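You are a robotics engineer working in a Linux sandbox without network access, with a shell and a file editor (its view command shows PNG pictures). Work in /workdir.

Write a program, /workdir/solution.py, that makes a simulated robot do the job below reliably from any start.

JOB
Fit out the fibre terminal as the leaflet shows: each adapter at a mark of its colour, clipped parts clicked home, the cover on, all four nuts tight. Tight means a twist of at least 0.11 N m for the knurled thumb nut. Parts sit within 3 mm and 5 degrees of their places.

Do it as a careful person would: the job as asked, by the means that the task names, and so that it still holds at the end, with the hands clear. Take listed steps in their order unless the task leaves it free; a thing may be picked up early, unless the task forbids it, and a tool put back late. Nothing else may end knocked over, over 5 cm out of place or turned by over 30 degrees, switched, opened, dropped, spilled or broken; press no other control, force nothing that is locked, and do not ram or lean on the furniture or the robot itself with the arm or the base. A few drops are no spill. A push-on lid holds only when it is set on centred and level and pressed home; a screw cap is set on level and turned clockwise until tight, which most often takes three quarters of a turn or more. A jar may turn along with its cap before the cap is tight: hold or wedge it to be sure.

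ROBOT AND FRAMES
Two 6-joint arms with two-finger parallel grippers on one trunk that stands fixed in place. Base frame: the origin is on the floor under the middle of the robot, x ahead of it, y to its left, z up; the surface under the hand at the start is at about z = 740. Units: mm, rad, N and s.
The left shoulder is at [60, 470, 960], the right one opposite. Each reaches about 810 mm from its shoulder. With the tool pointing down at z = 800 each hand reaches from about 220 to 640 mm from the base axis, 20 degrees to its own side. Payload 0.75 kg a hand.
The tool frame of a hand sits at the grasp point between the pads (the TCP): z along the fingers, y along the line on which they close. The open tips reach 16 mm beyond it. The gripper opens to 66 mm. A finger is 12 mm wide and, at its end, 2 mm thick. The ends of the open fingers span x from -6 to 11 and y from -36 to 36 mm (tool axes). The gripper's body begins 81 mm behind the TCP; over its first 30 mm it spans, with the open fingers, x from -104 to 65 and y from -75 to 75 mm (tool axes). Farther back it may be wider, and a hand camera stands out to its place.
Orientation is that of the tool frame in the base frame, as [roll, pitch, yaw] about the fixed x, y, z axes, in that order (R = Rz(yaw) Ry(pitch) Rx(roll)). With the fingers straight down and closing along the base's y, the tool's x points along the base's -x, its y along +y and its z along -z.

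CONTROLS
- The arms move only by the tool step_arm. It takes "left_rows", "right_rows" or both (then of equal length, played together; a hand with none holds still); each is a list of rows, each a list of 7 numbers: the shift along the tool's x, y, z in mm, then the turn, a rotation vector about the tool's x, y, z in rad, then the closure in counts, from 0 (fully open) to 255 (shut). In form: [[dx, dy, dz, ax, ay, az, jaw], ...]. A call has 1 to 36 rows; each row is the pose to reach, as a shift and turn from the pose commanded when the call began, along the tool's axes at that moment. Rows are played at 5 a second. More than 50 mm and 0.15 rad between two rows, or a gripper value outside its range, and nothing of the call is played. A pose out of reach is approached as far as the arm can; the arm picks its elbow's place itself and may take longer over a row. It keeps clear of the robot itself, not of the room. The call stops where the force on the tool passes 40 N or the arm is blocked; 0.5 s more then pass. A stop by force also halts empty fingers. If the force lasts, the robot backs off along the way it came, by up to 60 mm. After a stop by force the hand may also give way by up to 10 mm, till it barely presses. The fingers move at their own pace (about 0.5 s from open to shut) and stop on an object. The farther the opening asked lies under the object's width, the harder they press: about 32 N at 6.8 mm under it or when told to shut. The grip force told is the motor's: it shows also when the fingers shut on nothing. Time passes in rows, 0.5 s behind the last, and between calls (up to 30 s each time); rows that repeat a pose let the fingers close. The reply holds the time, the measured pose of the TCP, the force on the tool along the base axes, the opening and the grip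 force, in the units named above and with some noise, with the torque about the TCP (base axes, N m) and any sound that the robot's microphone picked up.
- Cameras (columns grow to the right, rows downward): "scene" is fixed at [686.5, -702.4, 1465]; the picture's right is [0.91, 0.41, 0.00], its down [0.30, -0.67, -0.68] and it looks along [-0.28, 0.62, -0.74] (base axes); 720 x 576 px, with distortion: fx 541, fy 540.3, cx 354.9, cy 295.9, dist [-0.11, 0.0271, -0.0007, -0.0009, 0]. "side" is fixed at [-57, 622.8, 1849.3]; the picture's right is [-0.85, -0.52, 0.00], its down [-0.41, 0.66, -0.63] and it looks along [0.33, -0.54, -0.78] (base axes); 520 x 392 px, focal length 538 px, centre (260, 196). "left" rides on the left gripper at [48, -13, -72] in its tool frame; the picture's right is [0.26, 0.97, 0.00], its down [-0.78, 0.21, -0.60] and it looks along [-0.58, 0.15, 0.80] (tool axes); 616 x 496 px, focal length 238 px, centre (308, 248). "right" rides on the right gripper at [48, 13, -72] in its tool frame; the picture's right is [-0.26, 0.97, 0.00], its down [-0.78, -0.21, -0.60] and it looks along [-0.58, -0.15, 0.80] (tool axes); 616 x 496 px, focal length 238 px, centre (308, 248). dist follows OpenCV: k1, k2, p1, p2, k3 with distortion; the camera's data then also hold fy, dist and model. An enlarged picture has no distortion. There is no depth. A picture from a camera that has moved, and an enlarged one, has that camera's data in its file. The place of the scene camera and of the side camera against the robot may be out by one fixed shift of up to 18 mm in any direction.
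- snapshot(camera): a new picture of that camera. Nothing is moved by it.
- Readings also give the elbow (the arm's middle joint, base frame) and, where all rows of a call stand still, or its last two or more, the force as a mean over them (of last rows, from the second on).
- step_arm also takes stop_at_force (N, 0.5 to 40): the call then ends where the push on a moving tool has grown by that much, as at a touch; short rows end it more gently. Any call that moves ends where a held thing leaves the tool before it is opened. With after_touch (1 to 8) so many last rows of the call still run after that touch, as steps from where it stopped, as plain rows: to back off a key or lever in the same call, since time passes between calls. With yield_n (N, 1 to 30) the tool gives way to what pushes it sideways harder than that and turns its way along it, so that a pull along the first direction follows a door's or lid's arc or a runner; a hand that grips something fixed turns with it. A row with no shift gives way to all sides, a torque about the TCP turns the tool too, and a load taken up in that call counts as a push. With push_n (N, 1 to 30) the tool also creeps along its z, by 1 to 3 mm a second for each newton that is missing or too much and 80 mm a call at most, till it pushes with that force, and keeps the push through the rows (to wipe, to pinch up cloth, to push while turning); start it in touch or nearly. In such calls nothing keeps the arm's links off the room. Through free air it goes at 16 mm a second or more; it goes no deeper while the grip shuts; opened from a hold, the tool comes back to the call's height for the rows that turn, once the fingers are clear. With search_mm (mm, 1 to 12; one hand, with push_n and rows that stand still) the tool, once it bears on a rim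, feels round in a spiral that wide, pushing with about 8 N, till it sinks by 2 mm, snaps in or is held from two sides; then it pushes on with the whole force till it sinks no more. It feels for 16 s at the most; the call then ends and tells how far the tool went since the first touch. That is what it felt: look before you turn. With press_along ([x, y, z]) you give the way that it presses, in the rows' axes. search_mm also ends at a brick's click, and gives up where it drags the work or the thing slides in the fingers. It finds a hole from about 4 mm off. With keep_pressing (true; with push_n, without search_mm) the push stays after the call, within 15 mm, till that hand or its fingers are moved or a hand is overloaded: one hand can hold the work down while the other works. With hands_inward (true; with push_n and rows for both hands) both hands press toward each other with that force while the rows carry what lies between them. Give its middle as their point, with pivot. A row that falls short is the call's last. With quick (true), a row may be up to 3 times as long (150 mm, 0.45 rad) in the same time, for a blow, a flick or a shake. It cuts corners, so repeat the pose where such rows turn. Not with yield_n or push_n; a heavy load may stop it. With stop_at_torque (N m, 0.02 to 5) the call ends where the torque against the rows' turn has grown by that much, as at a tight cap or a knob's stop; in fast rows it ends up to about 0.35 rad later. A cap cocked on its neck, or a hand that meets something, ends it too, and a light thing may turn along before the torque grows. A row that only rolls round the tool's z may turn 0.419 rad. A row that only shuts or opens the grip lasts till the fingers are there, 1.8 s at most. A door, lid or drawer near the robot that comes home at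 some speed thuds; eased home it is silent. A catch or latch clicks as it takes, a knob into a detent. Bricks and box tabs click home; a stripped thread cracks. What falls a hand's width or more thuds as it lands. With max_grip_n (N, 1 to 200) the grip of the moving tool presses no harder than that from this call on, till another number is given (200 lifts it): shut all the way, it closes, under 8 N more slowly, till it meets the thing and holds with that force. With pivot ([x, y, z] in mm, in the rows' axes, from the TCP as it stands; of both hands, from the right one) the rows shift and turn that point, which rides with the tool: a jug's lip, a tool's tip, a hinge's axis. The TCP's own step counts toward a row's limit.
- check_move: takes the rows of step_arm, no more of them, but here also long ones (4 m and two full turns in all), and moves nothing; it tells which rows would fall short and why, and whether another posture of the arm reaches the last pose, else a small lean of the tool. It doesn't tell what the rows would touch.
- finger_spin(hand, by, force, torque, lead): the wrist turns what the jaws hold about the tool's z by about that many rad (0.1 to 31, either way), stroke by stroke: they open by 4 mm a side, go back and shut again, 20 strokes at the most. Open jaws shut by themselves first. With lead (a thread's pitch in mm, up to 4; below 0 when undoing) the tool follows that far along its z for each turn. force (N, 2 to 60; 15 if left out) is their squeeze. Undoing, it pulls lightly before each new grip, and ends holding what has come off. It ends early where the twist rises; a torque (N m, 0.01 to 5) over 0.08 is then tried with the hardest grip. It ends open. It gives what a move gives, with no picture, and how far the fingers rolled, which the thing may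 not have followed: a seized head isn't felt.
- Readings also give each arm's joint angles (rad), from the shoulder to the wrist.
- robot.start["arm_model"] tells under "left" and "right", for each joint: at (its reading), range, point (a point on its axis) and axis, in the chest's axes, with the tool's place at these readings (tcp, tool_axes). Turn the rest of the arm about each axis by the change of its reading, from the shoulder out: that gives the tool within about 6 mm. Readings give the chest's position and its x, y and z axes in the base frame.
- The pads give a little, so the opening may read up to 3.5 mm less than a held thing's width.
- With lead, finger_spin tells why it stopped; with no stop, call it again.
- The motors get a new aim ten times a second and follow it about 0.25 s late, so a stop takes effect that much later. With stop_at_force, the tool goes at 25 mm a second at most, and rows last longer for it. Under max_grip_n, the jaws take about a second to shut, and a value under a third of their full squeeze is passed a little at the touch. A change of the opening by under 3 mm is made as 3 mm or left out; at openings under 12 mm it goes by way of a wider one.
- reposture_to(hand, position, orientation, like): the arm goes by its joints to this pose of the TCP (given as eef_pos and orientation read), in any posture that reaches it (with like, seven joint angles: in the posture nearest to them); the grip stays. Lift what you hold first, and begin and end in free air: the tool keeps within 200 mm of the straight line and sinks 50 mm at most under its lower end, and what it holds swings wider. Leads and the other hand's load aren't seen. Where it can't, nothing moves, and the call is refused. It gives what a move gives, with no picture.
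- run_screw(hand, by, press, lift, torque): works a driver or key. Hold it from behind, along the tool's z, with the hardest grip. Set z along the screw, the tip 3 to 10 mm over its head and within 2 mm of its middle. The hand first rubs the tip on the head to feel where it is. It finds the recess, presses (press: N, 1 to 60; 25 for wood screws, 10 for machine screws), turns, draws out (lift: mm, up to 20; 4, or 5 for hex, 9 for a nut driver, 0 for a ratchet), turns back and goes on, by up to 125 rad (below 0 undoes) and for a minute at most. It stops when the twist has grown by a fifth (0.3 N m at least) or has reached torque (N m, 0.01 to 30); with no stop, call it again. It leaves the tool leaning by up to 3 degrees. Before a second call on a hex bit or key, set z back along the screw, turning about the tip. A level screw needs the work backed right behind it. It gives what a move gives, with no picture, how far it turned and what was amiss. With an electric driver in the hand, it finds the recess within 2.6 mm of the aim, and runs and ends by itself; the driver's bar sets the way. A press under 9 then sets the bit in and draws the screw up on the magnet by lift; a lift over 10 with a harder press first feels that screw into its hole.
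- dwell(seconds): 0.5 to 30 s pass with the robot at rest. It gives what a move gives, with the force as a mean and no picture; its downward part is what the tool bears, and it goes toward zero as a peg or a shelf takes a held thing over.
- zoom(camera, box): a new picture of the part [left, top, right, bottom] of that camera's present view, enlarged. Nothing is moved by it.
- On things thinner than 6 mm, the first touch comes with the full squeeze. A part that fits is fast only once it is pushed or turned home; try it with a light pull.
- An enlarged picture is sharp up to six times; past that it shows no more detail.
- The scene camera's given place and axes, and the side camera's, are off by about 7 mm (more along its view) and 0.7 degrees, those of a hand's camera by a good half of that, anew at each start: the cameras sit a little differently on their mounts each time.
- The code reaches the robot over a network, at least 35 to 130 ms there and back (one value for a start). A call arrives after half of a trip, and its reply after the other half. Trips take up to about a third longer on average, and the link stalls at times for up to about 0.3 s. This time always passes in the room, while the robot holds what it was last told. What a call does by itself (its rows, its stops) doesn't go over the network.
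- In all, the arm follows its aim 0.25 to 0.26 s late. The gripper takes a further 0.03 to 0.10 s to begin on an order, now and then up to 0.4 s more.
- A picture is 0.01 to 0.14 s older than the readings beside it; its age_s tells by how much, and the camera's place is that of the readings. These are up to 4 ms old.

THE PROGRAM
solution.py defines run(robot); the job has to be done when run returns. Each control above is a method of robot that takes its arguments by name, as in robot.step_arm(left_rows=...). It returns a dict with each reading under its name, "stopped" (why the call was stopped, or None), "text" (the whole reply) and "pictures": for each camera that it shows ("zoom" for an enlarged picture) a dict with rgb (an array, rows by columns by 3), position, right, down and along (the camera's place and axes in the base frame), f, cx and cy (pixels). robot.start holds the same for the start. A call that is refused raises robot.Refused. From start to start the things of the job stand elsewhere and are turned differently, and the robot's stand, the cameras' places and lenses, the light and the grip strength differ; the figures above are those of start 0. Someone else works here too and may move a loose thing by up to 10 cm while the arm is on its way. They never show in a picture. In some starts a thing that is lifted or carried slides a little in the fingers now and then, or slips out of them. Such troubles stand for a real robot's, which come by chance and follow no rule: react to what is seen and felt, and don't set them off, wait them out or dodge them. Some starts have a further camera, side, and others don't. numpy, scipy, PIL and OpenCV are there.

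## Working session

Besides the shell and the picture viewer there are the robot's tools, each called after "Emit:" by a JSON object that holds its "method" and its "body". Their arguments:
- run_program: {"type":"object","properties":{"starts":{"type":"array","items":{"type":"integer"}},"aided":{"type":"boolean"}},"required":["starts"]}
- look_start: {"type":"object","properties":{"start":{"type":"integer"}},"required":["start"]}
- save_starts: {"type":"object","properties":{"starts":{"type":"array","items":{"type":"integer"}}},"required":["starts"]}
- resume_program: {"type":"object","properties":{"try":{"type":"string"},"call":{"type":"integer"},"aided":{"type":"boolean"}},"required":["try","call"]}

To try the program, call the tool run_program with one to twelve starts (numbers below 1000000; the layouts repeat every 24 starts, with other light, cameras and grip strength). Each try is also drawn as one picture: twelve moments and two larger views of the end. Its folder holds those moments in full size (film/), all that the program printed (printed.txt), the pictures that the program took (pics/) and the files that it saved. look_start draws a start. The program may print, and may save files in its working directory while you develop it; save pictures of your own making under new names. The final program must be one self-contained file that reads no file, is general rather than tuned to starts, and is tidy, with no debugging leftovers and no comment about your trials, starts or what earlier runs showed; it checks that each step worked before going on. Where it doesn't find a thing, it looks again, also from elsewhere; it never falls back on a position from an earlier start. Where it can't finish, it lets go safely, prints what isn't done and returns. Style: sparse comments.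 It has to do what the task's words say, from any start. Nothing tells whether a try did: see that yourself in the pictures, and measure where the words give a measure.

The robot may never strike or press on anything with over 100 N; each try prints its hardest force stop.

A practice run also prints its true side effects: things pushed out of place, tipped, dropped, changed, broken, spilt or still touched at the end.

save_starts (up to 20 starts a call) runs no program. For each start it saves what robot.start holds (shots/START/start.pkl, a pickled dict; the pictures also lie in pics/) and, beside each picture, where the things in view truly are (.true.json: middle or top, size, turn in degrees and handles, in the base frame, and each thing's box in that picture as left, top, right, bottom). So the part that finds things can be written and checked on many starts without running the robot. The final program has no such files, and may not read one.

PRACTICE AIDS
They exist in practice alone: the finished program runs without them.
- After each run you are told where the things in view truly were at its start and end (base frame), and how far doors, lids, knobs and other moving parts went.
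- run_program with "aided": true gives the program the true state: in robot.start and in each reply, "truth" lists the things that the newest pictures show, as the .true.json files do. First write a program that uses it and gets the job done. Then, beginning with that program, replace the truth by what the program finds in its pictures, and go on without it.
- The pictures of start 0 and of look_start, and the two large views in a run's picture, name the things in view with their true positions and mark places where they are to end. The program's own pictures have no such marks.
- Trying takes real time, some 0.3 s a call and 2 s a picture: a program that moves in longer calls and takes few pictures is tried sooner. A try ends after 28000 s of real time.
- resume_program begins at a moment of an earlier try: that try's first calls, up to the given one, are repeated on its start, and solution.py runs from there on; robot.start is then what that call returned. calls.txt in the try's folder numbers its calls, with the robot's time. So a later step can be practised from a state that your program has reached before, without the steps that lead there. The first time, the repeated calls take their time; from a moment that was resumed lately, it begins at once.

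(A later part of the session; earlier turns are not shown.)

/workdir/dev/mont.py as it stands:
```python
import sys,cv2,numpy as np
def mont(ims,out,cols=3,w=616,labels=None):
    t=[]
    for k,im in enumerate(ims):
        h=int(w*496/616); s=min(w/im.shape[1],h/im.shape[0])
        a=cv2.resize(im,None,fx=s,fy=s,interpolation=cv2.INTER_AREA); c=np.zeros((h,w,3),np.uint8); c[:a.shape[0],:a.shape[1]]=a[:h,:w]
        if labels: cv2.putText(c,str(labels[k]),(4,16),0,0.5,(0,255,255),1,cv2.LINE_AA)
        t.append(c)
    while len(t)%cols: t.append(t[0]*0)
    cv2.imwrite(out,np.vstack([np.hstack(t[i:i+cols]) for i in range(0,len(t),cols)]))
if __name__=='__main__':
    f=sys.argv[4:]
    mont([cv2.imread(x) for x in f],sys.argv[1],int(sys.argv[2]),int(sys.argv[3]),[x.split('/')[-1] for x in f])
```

View /tmp/m.jpg

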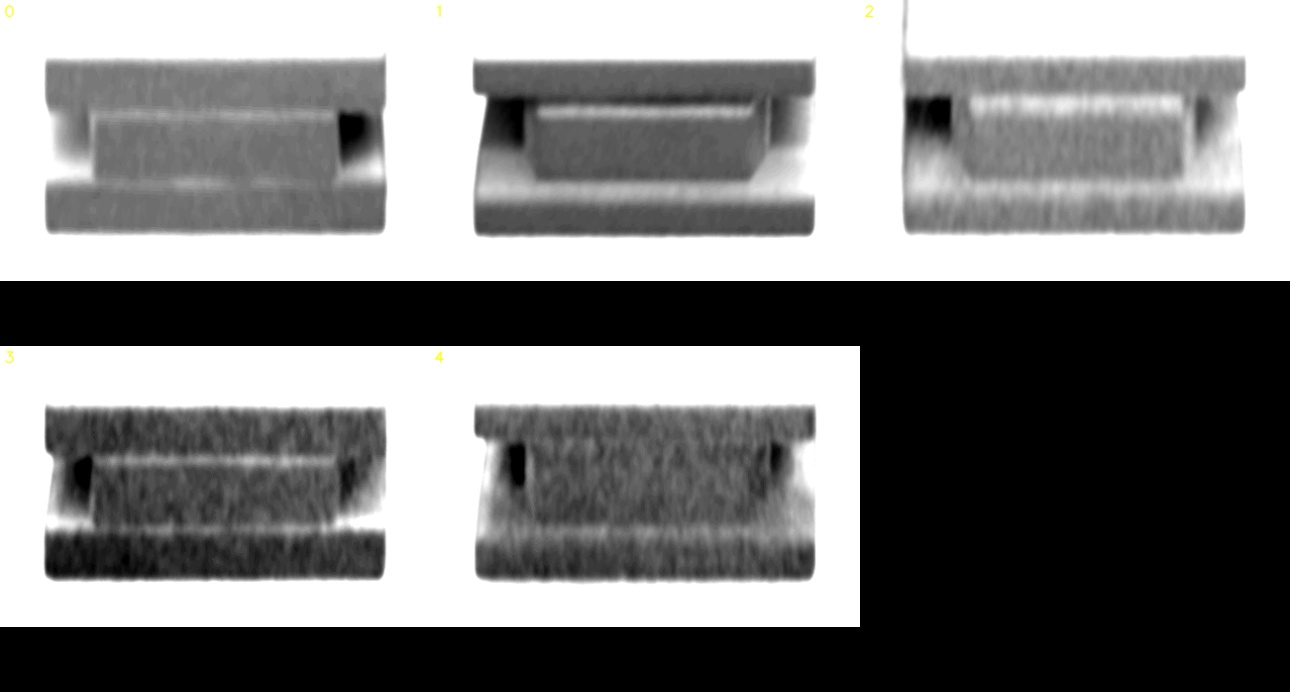

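View /tmp/m2.jpg

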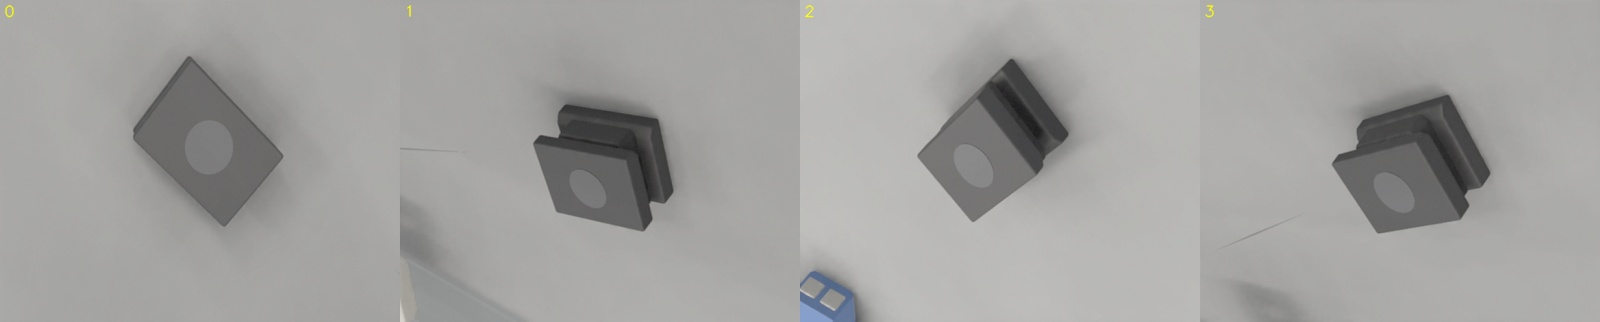

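```bash
cd /workdir && wc -l src/* dev/x4.py dev/lib.py && cat solution.py && cat dev/lib.py
```

```text
   72 src/a_geom.py
  113 src/b_shape.py
   64 src/c_models.py
  194 src/d_fit.py
   64 src/e_chain.py
  181 src/f_arm.py
  155 src/g_eye.py
  119 src/h_bench.py
  263 src/i_plan.py
  172 src/j_hands.py
   98 src/k_spot.py
  174 src/l_survey.py
   83 src/m_seat.py
   78 src/n_job.py
   36 dev/x4.py
   26 dev/lib.py
 1892 total
import sys; sys.path.insert(0,'/workdir/dev')
from x4 import *
from x2 import pic
import traceback
def run(robot):
    b=X4(robot); log=[]
    try:
        b.sites=leaflet_steps(b.get_bearings()); b.survey(); SAY('missing',[k.name for k in b.missing()])
        for p in b.loose:
            if p.kind is grommet:
                for side in(1,-1):
                    f=b.outlook(b.arms,p.middle,170,tilts=(35,45,55),towards=heading(-side*p.T[:3,2]))
                    if f is None: SAY('no outlook'); continue
                    arm,T=f; b.travel(arm,T,jaw=OPEN); v=close_up(arm,p.middle,22); log.append((p.T,arm.name,pic(v)))
                    fs=[fit_thing(v,GROMMET,H,[],ON_TABLE,NEARBY) for H in(p.T,grommet.resting(rot(Z*PI)@p.T[:3,:3],*p.middle[:2]))]
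                    for f in fs: LOG(v,f,'grom')
                    SAY('grommet',p.middle,np.degrees(heading(p.T[:3,0])),side,[round(f.support,2) for f in fs])
        for i in range(4):
            try: b.place_shell(); break
            except Lost: raise
            except Trouble as e: SAY('trouble',e)
        SAY('W',b.W[:3,3],np.degrees(heading(b.W[:,0])),[len(fitters(b.arms,s,b.W)) for s in b.sites])
    except Exception: traceback.print_exc(file=sys.stdout)
    for a in b.arms: a.robot=None; a.sightings=[]
    b.robot=None
    pickle.dump((b.arms,b.W,log),open('log.pkl','wb')); pickle.dump(b,open('state.pkl','wb'))
import glob,sys,pickle,json
for _f in sorted(glob.glob('/workdir/src/*.py')):
    exec(compile(open(_f).read(),_f,'exec'),globals())
np.set_printoptions(suppress=True,linewidth=200,precision=2)
from mont import mont
def campose(p):
    u,_,v=np.linalg.svd(np.c_[p['right'],p['down'],p['along']])
    return pose(p['position'],u@v)
def draw(view,edges,T,met=None,scale=1,img=None):
    if img is None: img=cv2.resize(view.rgb[:,:,::-1],None,fx=scale,fy=scale,interpolation=cv2.INTER_CUBIC).copy()
    uv=view.project(apply(T,edges.P))
    for k,p in enumerate(uv):
        c=(0,255,255) if met is None else ((0,255,0) if met[k]>0.25 else (0,0,255))
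        cv2.circle(img,tuple(((p+0.5)*scale*16-8).astype(int)),12,c,-1,cv2.LINE_AA,4)
    return img
import os
_n=[0]
def SAY(*a): print(*[('%.2f'%x if isinstance(x,(float,np.floating)) else x) for x in a],flush=True)
def LOG(view,fit,tag):
    _n[0]+=1
    try:
        img=(255*(view.rgb[:,:,::-1]/255.)**0.7).astype(np.uint8).copy()
        if hasattr(fit,'edges'): draw(view,fit.edges[0],fit.T,fit.met,img=img)
        cv2.putText(img,'%d %s %.2f/%d'%(_n[0],tag,fit.support,fit.count),(4,22),0,0.8,(0,255,255),2)
        os.makedirs('dbg',exist_ok=True); cv2.imwrite('dbg/%03d.jpg'%_n[0],img)
    except Exception as e: print('LOG',e)
```

```bash
cd /workdir && cat src/a_geom.py src/b_shape.py src/c_models.py
```

```text
"""Fits out the fibre terminal in the leaflet's order, guided by edge models of its parts in the hand cameras."""
from itertools import product

import cv2
import numpy as np
from scipy.spatial.transform import Rotation

PI = np.pi
X, Y, Z = np.eye(3)
norm = np.linalg.norm
inv = np.linalg.inv
rad = np.radians


def rot(v):
    return cv2.Rodrigues(np.asarray(v, float))[0]


def rotvec(R):
    return Rotation.from_matrix(R).as_rotvec()


def pose(p=(0, 0, 0), R=None):
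    T = np.eye(4)
    T[:3, 3] = p
    if R is not None:
        T[:3, :3] = R
    return T


def flat(x, y, z=0.0, yaw=0.0):
    return pose((x, y, z), rot(Z * yaw))


def turned(axis, angle):
    return pose(R=rot(np.asarray(axis) * angle))


def apply(T, P):
    return np.asarray(P, float) @ T[:3, :3].T + T[:3, 3]


def nudge(T, d):
    """T shifted and turned by the six numbers d, along its own axes."""
    return T @ pose(d[:3], rot(d[3:]))


def gap(A, B):
    """The six numbers that nudge A into B."""
    D = inv(A) @ B
    return np.r_[D[:3, 3], rotvec(D[:3, :3])]


def shifted(T, d):
    return pose(T[:3, 3] + d, T[:3, :3])


def wrap(a, period=2 * PI):
    return (a + period / 2) % period - period / 2


def heading(v):
    return np.arctan2(v[1], v[0])


def unit(v):
    v = np.asarray(v, float)
    return v / np.maximum(norm(v, axis=-1, keepdims=True), 1e-9)


def angle_between(a, b):
    return float(np.arccos(np.clip(unit(a) @ unit(b), -1, 1)))


# ---------------------------------------------------------------- shapes

WHITE, MAT, BLUE, GREEN, YELLOW, RED, ORANGE, BLACK, SLATE, STEEL, HOLE, GLASS, FINGER, MARK, UNKNOWN = range(15)
ALBEDO = np.array([(205, 200, 185), (125, 125, 125), (55, 90, 165), (55, 130, 65), (215, 180, 45), (165, 50, 45),
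                   (215, 110, 50), (42, 42, 44), (68, 68, 70), (140, 140, 140), (35, 33, 30), (125, 135, 138),
                   (25, 25, 25), (60, 110, 115), (150, 150, 145)], np.float32)
HUES = (BLUE, GREEN, YELLOW, RED, ORANGE)
VIVID, VAGUE = np.isin(np.arange(15), HUES), np.isin(np.arange(15), (STEEL, GLASS))


class Shape:
    """Boxes (x0, x1, y0, y1, z0, z1, material) and upright cylinders (x, y, radius, z0, z1, material)."""

    def __init__(self, boxes=(), cyls=()):
        b = np.array(boxes, float).reshape(-1, 7)
        self.lo, self.hi = np.minimum(b[:, 0:6:2], b[:, 1:6:2]), np.maximum(b[:, 0:6:2], b[:, 1:6:2])
        self.cyl = np.array(cyls, float).reshape(-1, 6)
        self.material = np.r_[b[:, 6], self.cyl[:, 5]].astype(int)
        c = self.cyl
        lo = np.vstack([self.lo, np.c_[c[:, :2] - c[:, 2:3], c[:, 3]]]).min(0)
        hi = np.vstack([self.hi, np.c_[c[:, :2] + c[:, 2:3], c[:, 4]]]).max(0)
        self.centre, self.size = (lo + hi) / 2, hi - lo
        self.corners = np.array([[x, y, z] for x in (lo[0], hi[0]) for y in (lo[1], hi[1]) for z in (lo[2], hi[2])])

    def cast(self, eye, rays):
        """Where rays from the eye first hit: ray parameter, surface normal and material."""
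        n = len(rays)
        rows = np.arange(n)
        rays = np.where(np.abs(rays) < 1e-7, 1e-7, rays)
        best, normal, material = np.full(n, np.inf), np.zeros((n, 3)), np.full(n, UNKNOWN)
        if len(self.lo):
            near, far = [], []
            for k in range(3):
                a, b = (self.lo[:, k] - eye[k]) / rays[:, k:k + 1], (self.hi[:, k] - eye[k]) / rays[:, k:k + 1]
                near.append(np.minimum(a, b))
                far.append(np.maximum(a, b))
            t = np.maximum(np.maximum(near[0], near[1]), near[2])
            t[(t > np.minimum(np.minimum(far[0], far[1]), far[2])) | (t < 0)] = np.inf
            i = t.argmin(1)
            best, material = t[rows, i], self.material[i]
            axis = np.argmax([m[rows, i] for m in near], 0)
            normal[rows, axis] = -np.sign(rays[rows, axis])
        if len(self.cyl):
            c = self.cyl
            o = eye[:2] - c[:, :2]
            a = (rays[:, :2] ** 2).sum(1)[:, None]
            b = rays[:, :2] @ o.T
            disc = b * b - a * ((o * o).sum(1) - c[:, 2] ** 2)
            root = np.sqrt(np.maximum(disc, 0))
            z0, z1 = (c[:, 3] - eye[2]) / rays[:, 2:], (c[:, 4] - eye[2]) / rays[:, 2:]
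            side, cap = (-b - root) / a, np.minimum(z0, z1)
            t = np.maximum(side, cap)
            t[(disc < 0) | (t > np.minimum((-b + root) / a, np.maximum(z0, z1))) | (t < 0)] = np.inf
            i = t.argmin(1)
            hit = t[rows, i] < best
            i, r = i[hit], rows[hit]
            best[hit], material[hit] = t[r, i], self.material[len(self.lo) + i]
            radial = np.c_[(o[i] + rays[hit, :2] * best[hit, None]) / c[i, 2:3], np.zeros(len(i))]
            normal[hit] = np.where((cap[r, i] > side[r, i])[:, None], -np.sign(rays[hit, 2:]) * Z, radial)
        return best, normal, np.where(np.isfinite(best), material, UNKNOWN)

    def outline(self, eye, spacing):
        """Points on the edges that face the eye, their tangents, and the solid that each lies on."""
        points, tangents, owner = [], [], []

        def along(length):
            count = int(round(length / spacing))
            return (np.arange(count) + 0.5) / max(count, 1)

        for i, (lo, hi) in enumerate(zip(self.lo, self.hi)):
            for k in range(3):
                s = along(hi[k] - lo[k]) if hi[k] - lo[k] > 0.9 else ()
                a, b = (k + 1) % 3, (k + 2) % 3
                for pa, seen_a in ((lo[a], eye[a] < lo[a]), (hi[a], eye[a] > hi[a])):
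                    for pb, seen_b in ((lo[b], eye[b] < lo[b]), (hi[b], eye[b] > hi[b])):
                        decal = (hi[a] - lo[a] < 0.1 and not seen_a) or (hi[b] - lo[b] < 0.1 and not seen_b)
                        if len(s) and (seen_a or seen_b) and not decal:
                            p = np.empty((len(s), 3))
                            p[:, k], p[:, a], p[:, b] = lo[k] + s * (hi[k] - lo[k]), pa, pb
                            points.append(p)
                            tangents.append(np.tile(np.eye(3)[k], (len(s), 1)))
                            owner += [i] * len(s)
        for i, (x, y, r, z0, z1, _) in enumerate(self.cyl, len(self.lo)):
            a = along(2 * PI * r) * 2 * PI
            for z in (z0, z1) if z1 - z0 > 0.1 else (z1 if eye[2] > z1 else z0,):
                points.append(np.c_[x + r * np.cos(a), y + r * np.sin(a), np.full(len(a), z)])
                tangents.append(np.c_[-np.sin(a), np.cos(a), np.zeros(len(a))])
                owner += [i] * len(a)
            away = np.hypot(eye[0] - x, eye[1] - y)
            s = along(z1 - z0)
            for side in (-1, 1) if away > 1.5 * r and z1 - z0 > 0.9 else ():
                a = np.arctan2(eye[1] - y, eye[0] - x) + side * np.arccos(r / away)
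                points.append(np.c_[np.full(len(s), x + r * np.cos(a)), np.full(len(s), y + r * np.sin(a)),
                                    z0 + s * (z1 - z0)])
                tangents.append(np.tile(Z, (len(s), 1)))
                owner += [i] * len(s)
        return np.vstack(points), np.vstack(tangents), np.array(owner, int)


def cast_all(things, eye, rays):
    best, normal, material = np.full(len(rays), np.inf), np.zeros((len(rays), 3)), np.full(len(rays), UNKNOWN)
    dirs = unit(rays)
    for shape, T in things:
        to = apply(T, shape.centre) - eye
        near = np.flatnonzero(to @ to - (dirs @ to) ** 2 < shape.size @ shape.size / 4 + 1)
        if len(near):
            t, n, m = shape.cast(apply(inv(T), eye), rays[near] @ T[:3, :3])
            hit = t < best[near]
            i = near[hit]
            best[i], normal[i], material[i] = t[hit], n[hit] @ T[:3, :3].T, m[hit]
    return best, normal, material


# ---------------------------------------------------------------- the terminal's parts, origins in the middle of their feet

SLOTS = [29 * (k - 2.5) for k in range(6)]
NOTCHES, POSTS, PINS = (-72, -42), (-70, -26), (1, 87)
CLAMP_STUDS, COVER_STUDS = (-83, -31), (-111, 111)
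MARK_Y = -53.5


def both(rows, axis=0):
    """Boxes together with their mirror images."""
    return rows + [r[:2 * axis] + (-r[2 * axis], -r[2 * axis + 1]) + r[2 * axis + 2:] for r in rows]


def painted(rows, material):
    return [r + (material,) for r in rows]


def shell_shape():
    boxes = both([(97, 100, -68, 68, 0, 22), (100, 111, -7.5, 7.5, 0, 20)])
    boxes += [(-100, 100, -68, 68, 0, 4), (-100, 100, 65, 68, 0, 7.1), (-100, 100, -68, -59, 0, 11.3),
              (-100, -79.85, 65, 68, 0, 22), (-64.15, -49.85, 65, 68, 0, 22), (-34.15, 100, 65, 68, 0, 22),
              (-91, -23, 31, 45, 0, 12), (14.8, 77.2, -38.2, -36.15, 0, 9.8), (14.8, 77.2, -21.85, -19.8, 0, 9.8),
              (14.8, 16.85, -38.2, -19.8, 0, 9.8), (75.15, 77.2, -38.2, -19.8, 0, 9.8)]
    for a, b in zip([None] + SLOTS, SLOTS + [None]):
        for half, y0, y1, top in ((6.85, -68, -65.85, 22), (6.85, -61.15, -59, 22), (10.75, -65.85, -61.15, 19)):
            boxes.append((-100 if a is None else a + half, 100 if b is None else b - half, y0, y1, 0, top))
    marks = [(x - 6, x + 6, MARK_Y - 4, MARK_Y + 4, 4, 4.05, MARK) for x in SLOTS]
    white = ([(x, 0, 7.5, 0, 35) for x in COVER_STUDS] + [(x, -10, 5, 0, 15.5) for x in POSTS]
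             + [(x, -10, 3.35, 18.25, 18.3) for x in POSTS] + [(x, 20, 6, 0, 15.65) for x in PINS]
             + [(x, 20, 2.45, 15.65, 25.65) for x in PINS])
    steel = [(x, 0, 2.5, 35, 47.3) for x in COVER_STUDS] + [(x, 38, 2.5, 12, 25.9) for x in CLAMP_STUDS]
    return Shape(painted(boxes, WHITE) + marks, painted(white, WHITE) + painted(steel, STEEL))


def adapter_shape(colour):
    ports = both(both([(0.75, 5.45, 12.5, 13.65, 2.45, 7.6, WHITE)]), 1)
    return Shape([(-6.45, 6.45, -13.45, 13.45, 0, 10, colour), (-10.45, 10.45, -1.5, 1.5, 0, 10, colour)] + ports)


def deck_shape():
    frame = both([(2.85, 35.15, 12.15, 14.15, 0, 8.4), (5.7, 32.3, 11.3, 12.2, 0, 3.9)], 1)
    frame += [(x, x + 2, -14.15, 14.15, 0, 8.4) for x in (2.85, 33.15)]
    boxes = [(-49.9, 49.9, -26.9, 26.9, 0, 3.6)] + both([(-49.9, 49.9, 24, 26.9, 0, 10.45)], 1) + both(frame)
    return Shape(painted(boxes, SLATE), [(x, 0, 2.85, 3.6, 3.65, STEEL) for x in (-43, 43)])


def cover_shape():
    handle = [(-32, 32, -8, 8, 18, 31.6), (-30.5, 30.5, -6.5, 6.5, 33.3, 33.35)]
    return Shape(painted(handle + both([(99.1, 120, -9, 9, 12.7, 18)]), WHITE),
                 [(x, 0, 3.1, 18, 18.05, HOLE) for x in COVER_STUDS])


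HERE = np.eye(4)
SHELL, DECK, COVER = shell_shape(), deck_shape(), cover_shape()
SPOOL = Shape(cyls=[(0, 0, 19.4, 14.4, 16.8, YELLOW), (0, 0, 15.65, 0, 14.4, YELLOW), (0, 0, 5.2, 16.8, 16.85, HOLE)])
NUT = Shape(cyls=[(0, 0, 9.25, 3.8, 13.7, BLACK), (0, 0, 6.2, 0, 3.8, BLACK), (0, 0, 2.8, 13.7, 13.75, HOLE)])
CLAMP = Shape([(-33.8, 33.8, -6.85, 6.85, 0, 7.6, RED)], [(x, 0, 3.05, 7.6, 7.65, HOLE) for x in (-26, 26)])
GROMMET = Shape(painted(both([(-10.45, 10.45, 2.5, 5.45, 0, 15)], 1) + [(-7.3, 7.3, -2.5, 2.5, 3, 15)], BLACK))
HOLDER = Shape(painted([(-13, 13, -11, 11, 0, 10.6)]
                       + [(-13, 13, y - 0.8, y + 0.8, 10.6, 14.7) for y in np.arange(-3, 4) * 3.4], ORANGE))
SPLITTER = Shape([(-27.9, 27.9, -5.9, 5.9, 0, 14.2, STEEL)]
                 + both([(24, 28, -6, 6, 0.7, 13.5, SLATE)]))
```

```bash
cd /workdir && cat src/d_fit.py src/e_chain.py src/f_arm.py
```

```text
# ---------------------------------------------------------------- edge fitting

class View:
    """A picture with its lens; points are given in the camera's frame."""

    def __init__(self, picture):
        self.rgb = np.ascontiguousarray(picture["rgb"][..., :3])
        self.f = float(picture["f"])
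        self.c = np.array([picture["cx"], picture["cy"]], float) - 0.5
        self.size = np.array(self.rgb.shape[1::-1])
        self.log = cv2.GaussianBlur(np.log(self.rgb.astype(np.float32) + 12), (0, 0), 0.8)
        self.blind = np.zeros(self.rgb.shape[:2], bool)
        self.slopes = {}

    def slope(self, blur):
        """The gradients of the picture blurred by about so many pixels."""
        blur = 1.15 ** round(np.log(blur) / np.log(1.15))
        if blur not in self.slopes:
            soft = cv2.GaussianBlur(self.log, (0, 0), blur)
            self.slopes[blur] = [cv2.Sobel(soft, cv2.CV_32F, *k, scale=blur / 4) * ~self.blind[..., None]
                                 for k in ((1, 0), (0, 1))]
        return self.slopes[blur]

    def project(self, P):
        return P[..., :2] / np.maximum(P[..., 2:], 1.0) * self.f + self.c

    def rays(self, uv):
        uv = np.asarray(uv, float)
        return np.concatenate([(uv - self.c) / self.f, np.ones(uv.shape[:-1] + (1,))], -1)

    def shows(self, uv, margin=2):
        inside = ((uv >= margin) & (uv < self.size - 1 - margin)).all(-1)
        i = np.clip(np.round(uv), 0, self.size - 1).astype(int)
        return inside & ~self.blind[i[..., 1], i[..., 0]]

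    def sample(self, uv):
        return cv2.remap(self.log, uv.astype(np.float32), None, cv2.INTER_LINEAR, borderMode=cv2.BORDER_REPLICATE)


class Edges:
    """The edges of some things (shape, pose) that a view should show when their common frame stands at T.

    Other things hide them or lie behind them; floor is the table's pose in that frame."""

    def __init__(self, view, things, T, others=(), floor=None, up=Z, pixels=5.0):
        self.view = view
        eye, R = inv(T)[:3, 3], T[:3, :3]
        P, D, owner = [], [], []
        for k, (shape, at) in enumerate(things):
            depth = max(apply(T @ at, shape.centre)[2], 90)
            p, d, o = shape.outline(apply(inv(at), eye), max(pixels * depth / view.f, 0.35))
            P.append(apply(at, p))
            D.append(d @ at[:3, :3].T)
            owner.append(o + 1000 * k)
        P, D, owner = np.vstack(P), np.vstack(D), np.concatenate(owner)
        C = apply(T, P)
        uv = view.project(C)
        along = (view.project(apply(T, P + 0.1 * D)) - uv) * C[:, 2:] / view.f / 0.1
        keep = (C[:, 2] > 20) & view.shows(uv) & (norm(along, axis=1) > 0.3)
        every = list(things) + list(others)
        keep[keep] = (1 - cast_all(every, eye, P[keep] - eye)[0]) * C[keep, 2] < 0.4
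        P, D, C, uv, owner, along = P[keep], D[keep], C[keep], uv[keep], owner[keep], unit(along[keep])
        normal = np.c_[-along[:, 1], along[:, 0]]
        step = np.maximum(0.3 * view.f / C[:, 2:], 0.9)
        sides = []
        for sign in (-1, 1):
            rays = view.rays(uv + sign * step * normal) @ R
            t, n, m = cast_all(every, eye, rays)
            if floor is not None:
                on = ~np.isfinite(t)
                t[on] = (floor[:3, 3] - eye) @ floor[:3, 2] / (rays[on] @ floor[:3, 2])
                n[on], m[on] = floor[:3, 2], MAT
            sides.append((np.minimum(t, 1e4), n, m, np.log(ALBEDO[m] * (0.72 + 0.28 * (n @ up))[:, None] + 12)))
        (t0, n0, m0, c0), (t1, n1, m1, c1) = sides
        folded, stepped = (n0 * n1).sum(1) < 0.6, np.abs(t0 - t1) > 2.5 + 3 * step[:, 0] * C[:, 2] / view.f
        keep = ((m0 != m1) | folded | stepped) & (m0 != FINGER) & (m1 != FINGER)
        change = c1 - c0
        change -= 0.85 * change.mean(1, keepdims=True) * ((m0 != m1) & (VIVID[m0] | VIVID[m1]))[:, None]
        self.sure = ((m0 != m1) & ~VAGUE[m0] & ~VAGUE[m1] & (norm(change, axis=1) > 0.45))[keep]
        self.P, self.D, self.owner, self.change = P[keep], D[keep], owner[keep], change[keep]
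        self.weight = np.where(self.sure, 1.0, 0.5)

    def geometry(self, T):
        """Pixels, normals in the picture, and how the pixels move along these with a nudge of T."""
        v, R = self.view, T[:3, :3]
        C = apply(T, self.P)
        uv = v.project(C)
        along = unit(v.project(C + 0.1 * self.D @ R.T) - uv)
        n = np.c_[-along[:, 1], along[:, 0]]
        g = (np.c_[n, -(n * C[:, :2]).sum(1) / C[:, 2]] * v.f / C[:, 2:]) @ R
        return uv, n, np.c_[g, np.cross(self.P, g)], v.f / C[:, 2]

    def strength(self, step):
        """How well steps of colour (points, offsets, 3) agree with the expected ones, 0 to 1."""
        want = np.where(norm(self.change, axis=1, keepdims=True) > 0.05, unit(self.change), 0)
        signed, size = (step * want[:, None]).sum(-1), norm(step, axis=-1)
        g = np.where(self.sure[:, None], np.maximum(signed, 0), 0.7 * size + 0.3 * signed)
        return g / (g + np.where(self.sure, 0.10, 0.06)[:, None])

    def search(self, T, reach):
        """Candidates for each edge point, as offsets along its normal within reach (mm), with their strengths."""
        uv, n, J, scale = self.geometry(T)
        half = int(np.clip(np.ceil(reach * np.median(scale)), 3, 40))
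        offsets = np.arange(-half - 2, half + 3)
        line = uv[:, None] + offsets[None, :, None] * n[:, None]
        across = np.c_[n[:, 1], -n[:, 0]][:, None] * 1.3
        colour = (self.view.sample(line) + self.view.sample(line + across) + self.view.sample(line - across)) / 3
        s = self.strength(colour[:, 2:] - colour[:, :-2])
        mid, before, after = s[:, 1:-1], s[:, :-2], s[:, 2:]
        peak = np.where((mid >= before) & (mid > after) & (mid > 0.2) & self.view.shows(line[:, 2:-2], 1), mid, 0)
        fine = offsets[2:-2] + np.clip(0.5 * (before - after) / np.minimum(before - 2 * mid + after, -1e-6), -0.5, 0.5)
        top = np.argsort(-peak, 1)[:, :4]
        return np.take_along_axis(fine, top, 1), np.take_along_axis(peak, top, 1), J, scale


class Fit:
    def __init__(self, T, support=0.0, count=0, info=None):
        self.T, self.support, self.count = T, support, count
        self.info = np.zeros((6, 6)) if info is None else info


def spread(shift, turn):
    """The information matrix of a pose that is known to so many mm and degrees."""
    return np.diag(1 / np.r_[np.broadcast_to(shift, 3), rad(np.broadcast_to(turn, 3))] ** 2)


def refine(edges, T, prior, info, reaches=(2.0, 0.8)):
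    """Pulls the edges onto the pictures' own, against a prior pose with that information."""
    edges = [e for e in edges if len(e.P) > 3]
    if not edges:
        return Fit(T)
    weight = np.concatenate([e.weight for e in edges])
    share = 1 / (1 + len(weight) / 60)
    for reach in reaches:
        offset, power, J, scale = (np.concatenate(part) for part in zip(*(e.search(T, reach) for e in edges)))
        noise = np.hypot(0.35, 0.1 * scale)
        d, off_prior, rows = np.zeros(6), gap(prior, T), np.arange(len(J))
        for width in np.geomspace(0.6 * reach, 0.2 * reach, 7):
            miss = offset - (J @ d)[:, None]
            belief = power ** 2 * np.exp(-0.5 * (miss / np.maximum(width * scale, 1.5 * noise)[:, None]) ** 2)
            best = belief.argmax(1)
            w = weight * belief[rows, best] / (belief[rows, best] + 0.15) / noise ** 2 * share
            H = J.T @ (J * w[:, None])
            d = d + np.linalg.solve(H + info, J.T @ (w * miss[rows, best]) - info @ (off_prior + d))
        T = nudge(T, d)
    met = (power * np.exp(-0.5 * ((offset - (J @ d)[:, None]) / (2 * noise[:, None])) ** 2)).max(1)
    fit = Fit(T, float(np.minimum(met / 0.5, 1) @ weight / weight.sum()), len(weight), H)
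    fit.met, fit.miss, fit.edges = met, miss[rows, best], edges
    return fit


def scan(edges, poses, blur):
    """How well the edges agree with their picture, blurred by so many pixels, at each of many poses."""
    view = edges.view
    pick = np.linspace(0, len(edges.P) - 1, min(len(edges.P), 260)).astype(int)
    P, D = edges.P[pick], edges.D[pick]
    sure, weight, change = edges.sure[pick], edges.weight[pick], edges.change[pick]
    want = np.where(norm(change, axis=1, keepdims=True) > 0.05, unit(change), 0).astype(np.float32)
    gx, gy = view.slope(blur)
    scores = []
    for k in range(0, len(poses), 1500):
        Ts = np.asarray(poses[k:k + 1500], np.float32)
        Rt = Ts[:, :3, :3].transpose(0, 2, 1)
        C = P.astype(np.float32) @ Rt + Ts[:, None, :3, 3]
        uv = view.project(C).astype(np.float32)
        t = D.astype(np.float32) @ Rt
        t = t[..., :2] - C[..., :2] / C[..., 2:] * t[..., 2:]
        t /= norm(t, axis=-1, keepdims=True) + 1e-6
        step = (cv2.remap(gy, uv, None, cv2.INTER_LINEAR) * t[..., :1]
                - cv2.remap(gx, uv, None, cv2.INTER_LINEAR) * t[..., 1:])
        signed = np.einsum("pnk,nk->pn", step, want)
        g = np.where(sure, np.maximum(signed, 0), 0.7 * np.sqrt(np.einsum("pnk,pnk->pn", step, step)) + 0.3 * signed)
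        scores.append((g / (g + np.where(sure, 0.15, 0.08))) @ weight / weight.sum())
    return np.concatenate(scores)


def hunt(edges_at, T, middle, stages, count=1200):
    """Random search round T in stages of spreads (mm, degrees, share of the distance) and blur (mm)."""
    rng = np.random.default_rng(0)
    for shift, turn, depth, blur in stages:
        edges = edges_at(T)
        if len(edges.P) < 8:
            break
        sight = middle - inv(T)[:3, 3]
        for share in (1.0, 0.5):
            R = Rotation.from_rotvec(rng.normal(size=(count, 3)) * rad(turn) * share).as_matrix()
            moves = np.tile(HERE, (count + 1, 1, 1))
            moves[1:, :3, :3] = R
            moves[1:, :3, 3] = middle - R @ middle + share * (rng.normal(size=(count, 3)) * shift
                                                             + rng.normal(size=(count, 1)) * depth * sight)
            T = (T @ moves)[scan(edges, T @ moves, max(blur * edges.view.f / norm(sight), 0.8)).argmax()]
    return T


# ---------------------------------------------------------------- kinematics

JOINTS = [0, 1, 3, 4, 5, 6]
TOOL_AT_ZERO = np.array([[0., 0, 1], [0, 1, 0], [-1, 0, 0]])
DOWN = np.diag([-1., 1, -1])


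def about(axis, angle):
    """Rotation matrices about x, y or z (0, 1, 2) for an array of angles."""
    angle = np.asarray(angle, float)
    i, j = (axis + 1) % 3, (axis + 2) % 3
    R = np.zeros(angle.shape + (3, 3))
    R[..., axis, axis] = 1
    R[..., i, i] = R[..., j, j] = np.cos(angle)
    R[..., j, i] = np.sin(angle)
    R[..., i, j] = -R[..., j, i]
    return R


class Chain:
    """Waist, shoulder, elbow and a spherical wrist, measured from the robot's arm model."""

    def __init__(self, model, height):
        P, at = np.array(model["point"])[JOINTS], np.array(model["at"])[JOINTS]
        axes, tcp = np.array(model["axis"])[JOINTS], np.array(model["tcp"])
        self.sign = np.sign([axes[0, 2], 1, 1, axes[3] @ (P[4] - P[2]), 1, axes[5] @ (tcp - P[4])])
        at = at * self.sign
        self.shoulder = P[1] + Z * height
        upper = P[2] - P[1]
        self.upper, self.fore, self.hand = norm(upper), norm(P[4] - P[2]), norm(tcp - P[4])
        self.crook = np.arctan2(upper @ rot(Z * at[0])[:, 0], upper[2]) - at[1]

    def frames(self, q):
        """The tool's pose, and a point on each joint's axis with that axis."""
        waist = about(2, q[0])
        fore = waist @ about(1, q[1] + q[2] - PI / 2)
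        rolled = fore @ about(0, q[3])
        hand = rolled @ about(1, q[4]) @ about(0, q[5])
        elbow = self.shoulder + waist @ about(1, q[1] + self.crook)[:, 2] * self.upper
        wrist = elbow + fore[:, 0] * self.fore
        points = np.array([self.shoulder, self.shoulder, elbow, wrist, wrist, wrist])
        axes = np.array([Z, waist[:, 1], waist[:, 1], fore[:, 0], rolled[:, 1], hand[:, 0]])
        return pose(wrist + hand[:, 0] * self.hand, hand @ TOOL_AT_ZERO), points, axes

    def fk(self, q):
        return self.frames(q)[0]

    def jacobian(self, q, at=None):
        T, points, axes = self.frames(q)
        return np.vstack([np.cross(axes, (T[:3, 3] if at is None else at) - points).T, axes.T])

    def ik(self, T):
        """Joint angles for one pose or a stack of them, elbow up; beyond reach the elbow is straight."""
        R = T[..., :3, :3]
        d = T[..., :3, 3] - R[..., 2] * self.hand - self.shoulder
        waist, out, up = np.arctan2(d[..., 1], d[..., 0]), np.hypot(d[..., 0], d[..., 1]), d[..., 2]
        a, b = self.upper, self.fore
        bend = np.arccos(np.clip((out ** 2 + up ** 2 - a * a - b * b) / (2 * a * b), -1, 1))
        lean = np.arctan2(out, up) - np.arctan2(b * np.sin(bend), a + b * np.cos(bend))
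        M = np.swapaxes(about(2, waist) @ about(1, lean + bend - PI / 2), -1, -2) @ R @ TOOL_AT_ZERO.T
        return np.stack([waist, lean - self.crook, bend + self.crook, np.arctan2(M[..., 1, 0], -M[..., 2, 0]),
                         np.arccos(np.clip(M[..., 0, 0], -1, 1)), np.arctan2(M[..., 0, 1], M[..., 0, 2])], -1)


# ---------------------------------------------------------------- arms

STIFFNESS = np.array([43, 265, 227, 10, 37, 10.4]) * 1e3  # N mm / rad
TIP, OPEN, PAD_X = 16.3, 66.0, 3.3
TABLE = 740.0


def finger(opening, side, levels, margin=0.0):
    """Corners of a finger's tapering cross-section at some heights along the tool's z."""
    rows = []
    for z in levels:
        back = TIP - z
        xs = (-1.6 - 0.362 * back - margin, 8.3 + 0.2 * back + margin)
        ys = (0.1 + 0.102 * back - margin, 1.4 + 0.435 * back + margin)
        rows += [(x, side * (opening / 2 + y), z + margin) for x in xs for y in ys]
    return np.array(rows)


def hand_hull():
    """Points on the shut fingers, and on the rest of the hand: rail, camera and the bulge opposite it."""
    fingers = []
    for z in (TIP, 14, 11, 7, 2, -4, -11, -19, -28, -38, -50):
        for side in (-1, 1):
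            a, b, c, d = finger(0, side, (z,))
            fingers += [p + (q - p) * s for p, q in ((a, c), (b, d)) for s in np.linspace(0, 1, 4)]
    body = [(x, y, -81) for x in (-28, -14, 0, 14, 28) for y in range(-75, 76, 15)]
    lens = ((38, -60), (49, -60), (60, -60), (64, -72), (68, -85), (68, -100))
    bulge = ((-42, -81), (-57, -81), (-72, -81), (-88, -81), (-104, -81), (-104, -100), (-104, -125))
    body += [(x, y, z) for x, z in lens for y in range(-26, 27, 13)]
    body += [(x, y, z) for x, z in bulge for y in range(-32, 33, 16)]
    body += [(x, y, z) for x in (-35, 0, 35) for y in (-35, 0, 35) for z in (-115, -150, -200)]
    return np.array(fingers), np.array(body, float)


FINGERS, BODY = hand_hull()


class Trouble(Exception):
    """A step did not work out; the caller looks again and tries anew."""


class Arm:
    """One soft arm. Poses are true ones: its motors' angles plus the offsets found by calibration."""

    def __init__(self, robot, name):
        self.robot, self.name = robot, name
        self.chain = Chain(robot.start["arm_model"][name], robot.start["chest position"][2])
        self.offset, self.trim = np.zeros(6), np.zeros(6)
        self.jaw, self.load, self.sightings = 0, 0.0, []
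        self.take(robot.start)
        self.told_mount = inv(self.chain.fk(self.motors)) @ camera_pose(robot.start["pictures"][name])
        self.mount = self.told_mount
        self.aim, self.aim_known = self.motors + self.droop(), False

    def take(self, reply):
        get = lambda key: np.array(reply[self.name + "_" + key])
        tick = rad(0.1)
        q = np.round(get("joint angles")[JOINTS] * self.chain.sign / tick) * tick
        T, weight = self.chain.fk(q), np.repeat([1 / 0.08, 1 / 0.0009], 3)
        R = Rotation.from_euler("xyz", get("orientation")).as_matrix()
        miss = np.r_[get("eef_pos") - T[:3, 3], rotvec(R @ T[:3, :3].T)] * weight
        J = self.chain.jacobian(q) * weight[:, None]
        self.motors = q + np.linalg.solve(J.T @ J + np.eye(6) / 0.0005 ** 2, J.T @ miss)
        self.force, self.torque = get("contact_force"), get("torque")
        self.opening, self.text = float(get("opening")), reply["text"]

    @property
    def q(self):
        return self.motors + self.offset

    @property
    def tool(self):
        return self.chain.fk(self.q)

    def droop(self, q=None):
        """How far the commands have to lead the joints to bear the arm's weight."""
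        T, points, axes = self.chain.frames(self.q if q is None else q)
        weights = ((2, (points[1] + points[2]) / 2, 17.0), (3, (points[2] + points[3]) / 2, 3.0),
                   (6, apply(T, (-5, 0, -130)), 5.2), (6, T[:3, 3], self.load))
        torque = np.zeros(6)
        for joints, at, newtons in weights:
            torque[:joints] += (axes * np.cross(at - points, Z * newtons)).sum(1)[:joints]
        return torque / STIFFNESS

    def friction(self, q=None):
        return np.array([5.3, 3 + 520 * abs(self.droop(q)[1]), 6, 2.5, 2.5, 5]) * 1e-3

    def command(self, q, way=0.0):
        """What to tell the motors so that the joints, moving that way, stop at q."""
        return q - self.offset + self.droop(q) + self.trim + self.friction(q) * way

    def play(self, aims, jaw=None, **options):
        """Sends the motors through these joint angles; returns whether all rows were played."""
        if jaw is not None:
            self.jaw = int(np.clip(round(255 * (1 - jaw / OPEN)), 0, 255))
        if not self.aim_known:
            self.anchor()
        steps = [self.aim]
        for aim in aims:
            last, count = steps[-1], 0
            while True:
                count += 1
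                between = [last + (aim - last) * k / count for k in range(count + 1)]
                poses = [self.chain.fk(q) for q in between]
                gaps = np.array([gap(a, b) for a, b in zip(poses, poses[1:])])
                if norm(gaps[:, :3], axis=1).max() < 48 and norm(gaps[:, 3:], axis=1).max() < 0.145:
                    break
            steps += between[1:]
        steps = steps[1:]
        while steps:
            origin, count = self.chain.fk(self.aim), 0
            while count < min(len(steps), 36) and np.abs(steps[count] - self.aim)[[0, 3, 4, 5]].sum() < 2.9:
                count += 1
            rows = [gap(origin, self.chain.fk(q)).tolist() + [self.jaw] for q in steps[:count]]
            reply = self.robot.step_arm(**{self.name + "_rows": rows}, **options)
            self.take(reply)
            if reply["stopped"] or "short" in self.text or "would meet" in self.text:
                self.aim, self.aim_known = self.command(self.q), False
                return False
            self.aim, steps = steps[count - 1], steps[count:]
        return True

    def anchor(self):
        """Makes the commanded pose a known one again, in free air."""
        aim = self.command(self.q)
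        T = self.chain.fk(aim)
        self.take(self.robot.reposture_to(
            hand=self.name, position=T[:3, 3].tolist(),
            orientation=Rotation.from_matrix(T[:3, :3]).as_euler("xyz").tolist(),
            like=np.insert(aim * self.chain.sign, 2, 0).tolist()))
        self.aim, self.aim_known = aim, True

    def glide(self, path, jaw=None, rest=True, **options):
        """Follows joint angles, with each joint's friction taken up ahead of the motion and let go at its end."""
        path = [self.q] + list(path)
        ways = [np.clip((b - a) / 0.002, -1, 1) for a, b in zip(path, path[1:])]
        aims = [self.command(path[0], 0.7 * ways[0])] + [self.command(q, way) for q, way in zip(path[1:], ways)]
        return self.play(aims + ([aims[-1], self.command(path[-1])] if rest else []), jaw, **options)

    def stay(self, rows=1, jaw=None):
        return self.play([self.aim] * rows, jaw)

    def lead(self, force, q=None):
        """The lead of the commands with which the fingertips push with that force."""
        q = self.q if q is None else q
        return self.chain.jacobian(q, apply(self.chain.fk(q), Z * TIP))[:3].T @ force / STIFFNESS

    def line(self, T, step=30.0):
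        start = self.tool
        d = gap(start, T)
        count = int(max(norm(d[:3]) / step, norm(d[3:]) / 0.13)) + 1
        return [self.chain.ik(nudge(start, d * k / count)) for k in range(1, count + 1)]

    def slide(self, T, step=30.0, jaw=None, **options):
        return self.glide(self.line(T, step), jaw, **options)

    def settle_over(self, T, points, tolerance, tries):
        """Comes down on T until these points of the tool land over their places; returns the aim that does it."""
        aim = T
        for attempt in range(tries):
            if not self.glide([self.chain.ik(shifted(aim, Z * h)) for h in (7, 7, 3.5, 0)]):
                raise Trouble("the arm was stopped on its way down")
            miss = apply(self.tool, points) - apply(T, points)
            SAY("   dry", gap(T, self.tool) * [1, 1, 1, 57, 57, 57])
            if norm(miss[:, :2], axis=1).max() < tolerance:
                break
            aim = nudge(aim, (0.9 if attempt == 0 else 0.6) * gap(self.tool, T) * [1, 1, 1, 0, 0, 1])
        return aim


def camera_pose(picture):
    u, _, v = np.linalg.svd(np.c_[picture["right"], picture["down"], picture["along"]])
    return pose(picture["position"], u @ v)


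def within_reach(q):
    """Whether joint angles (one set or a stack) keep clear of the limits and of the arm's singular postures."""
    return ((np.abs(q[..., 0]) < 2.0) & (q[..., 1] > -1.3) & (q[..., 1] < 1.19) & (q[..., 2] > 0.62) & (q[..., 2] < 2.75)
            & (np.abs(q[..., 3]) < 1.5) & (q[..., 4] > 0.35) & (q[..., 4] < 2.08) & (np.abs(q[..., 5]) < 2.92))
```

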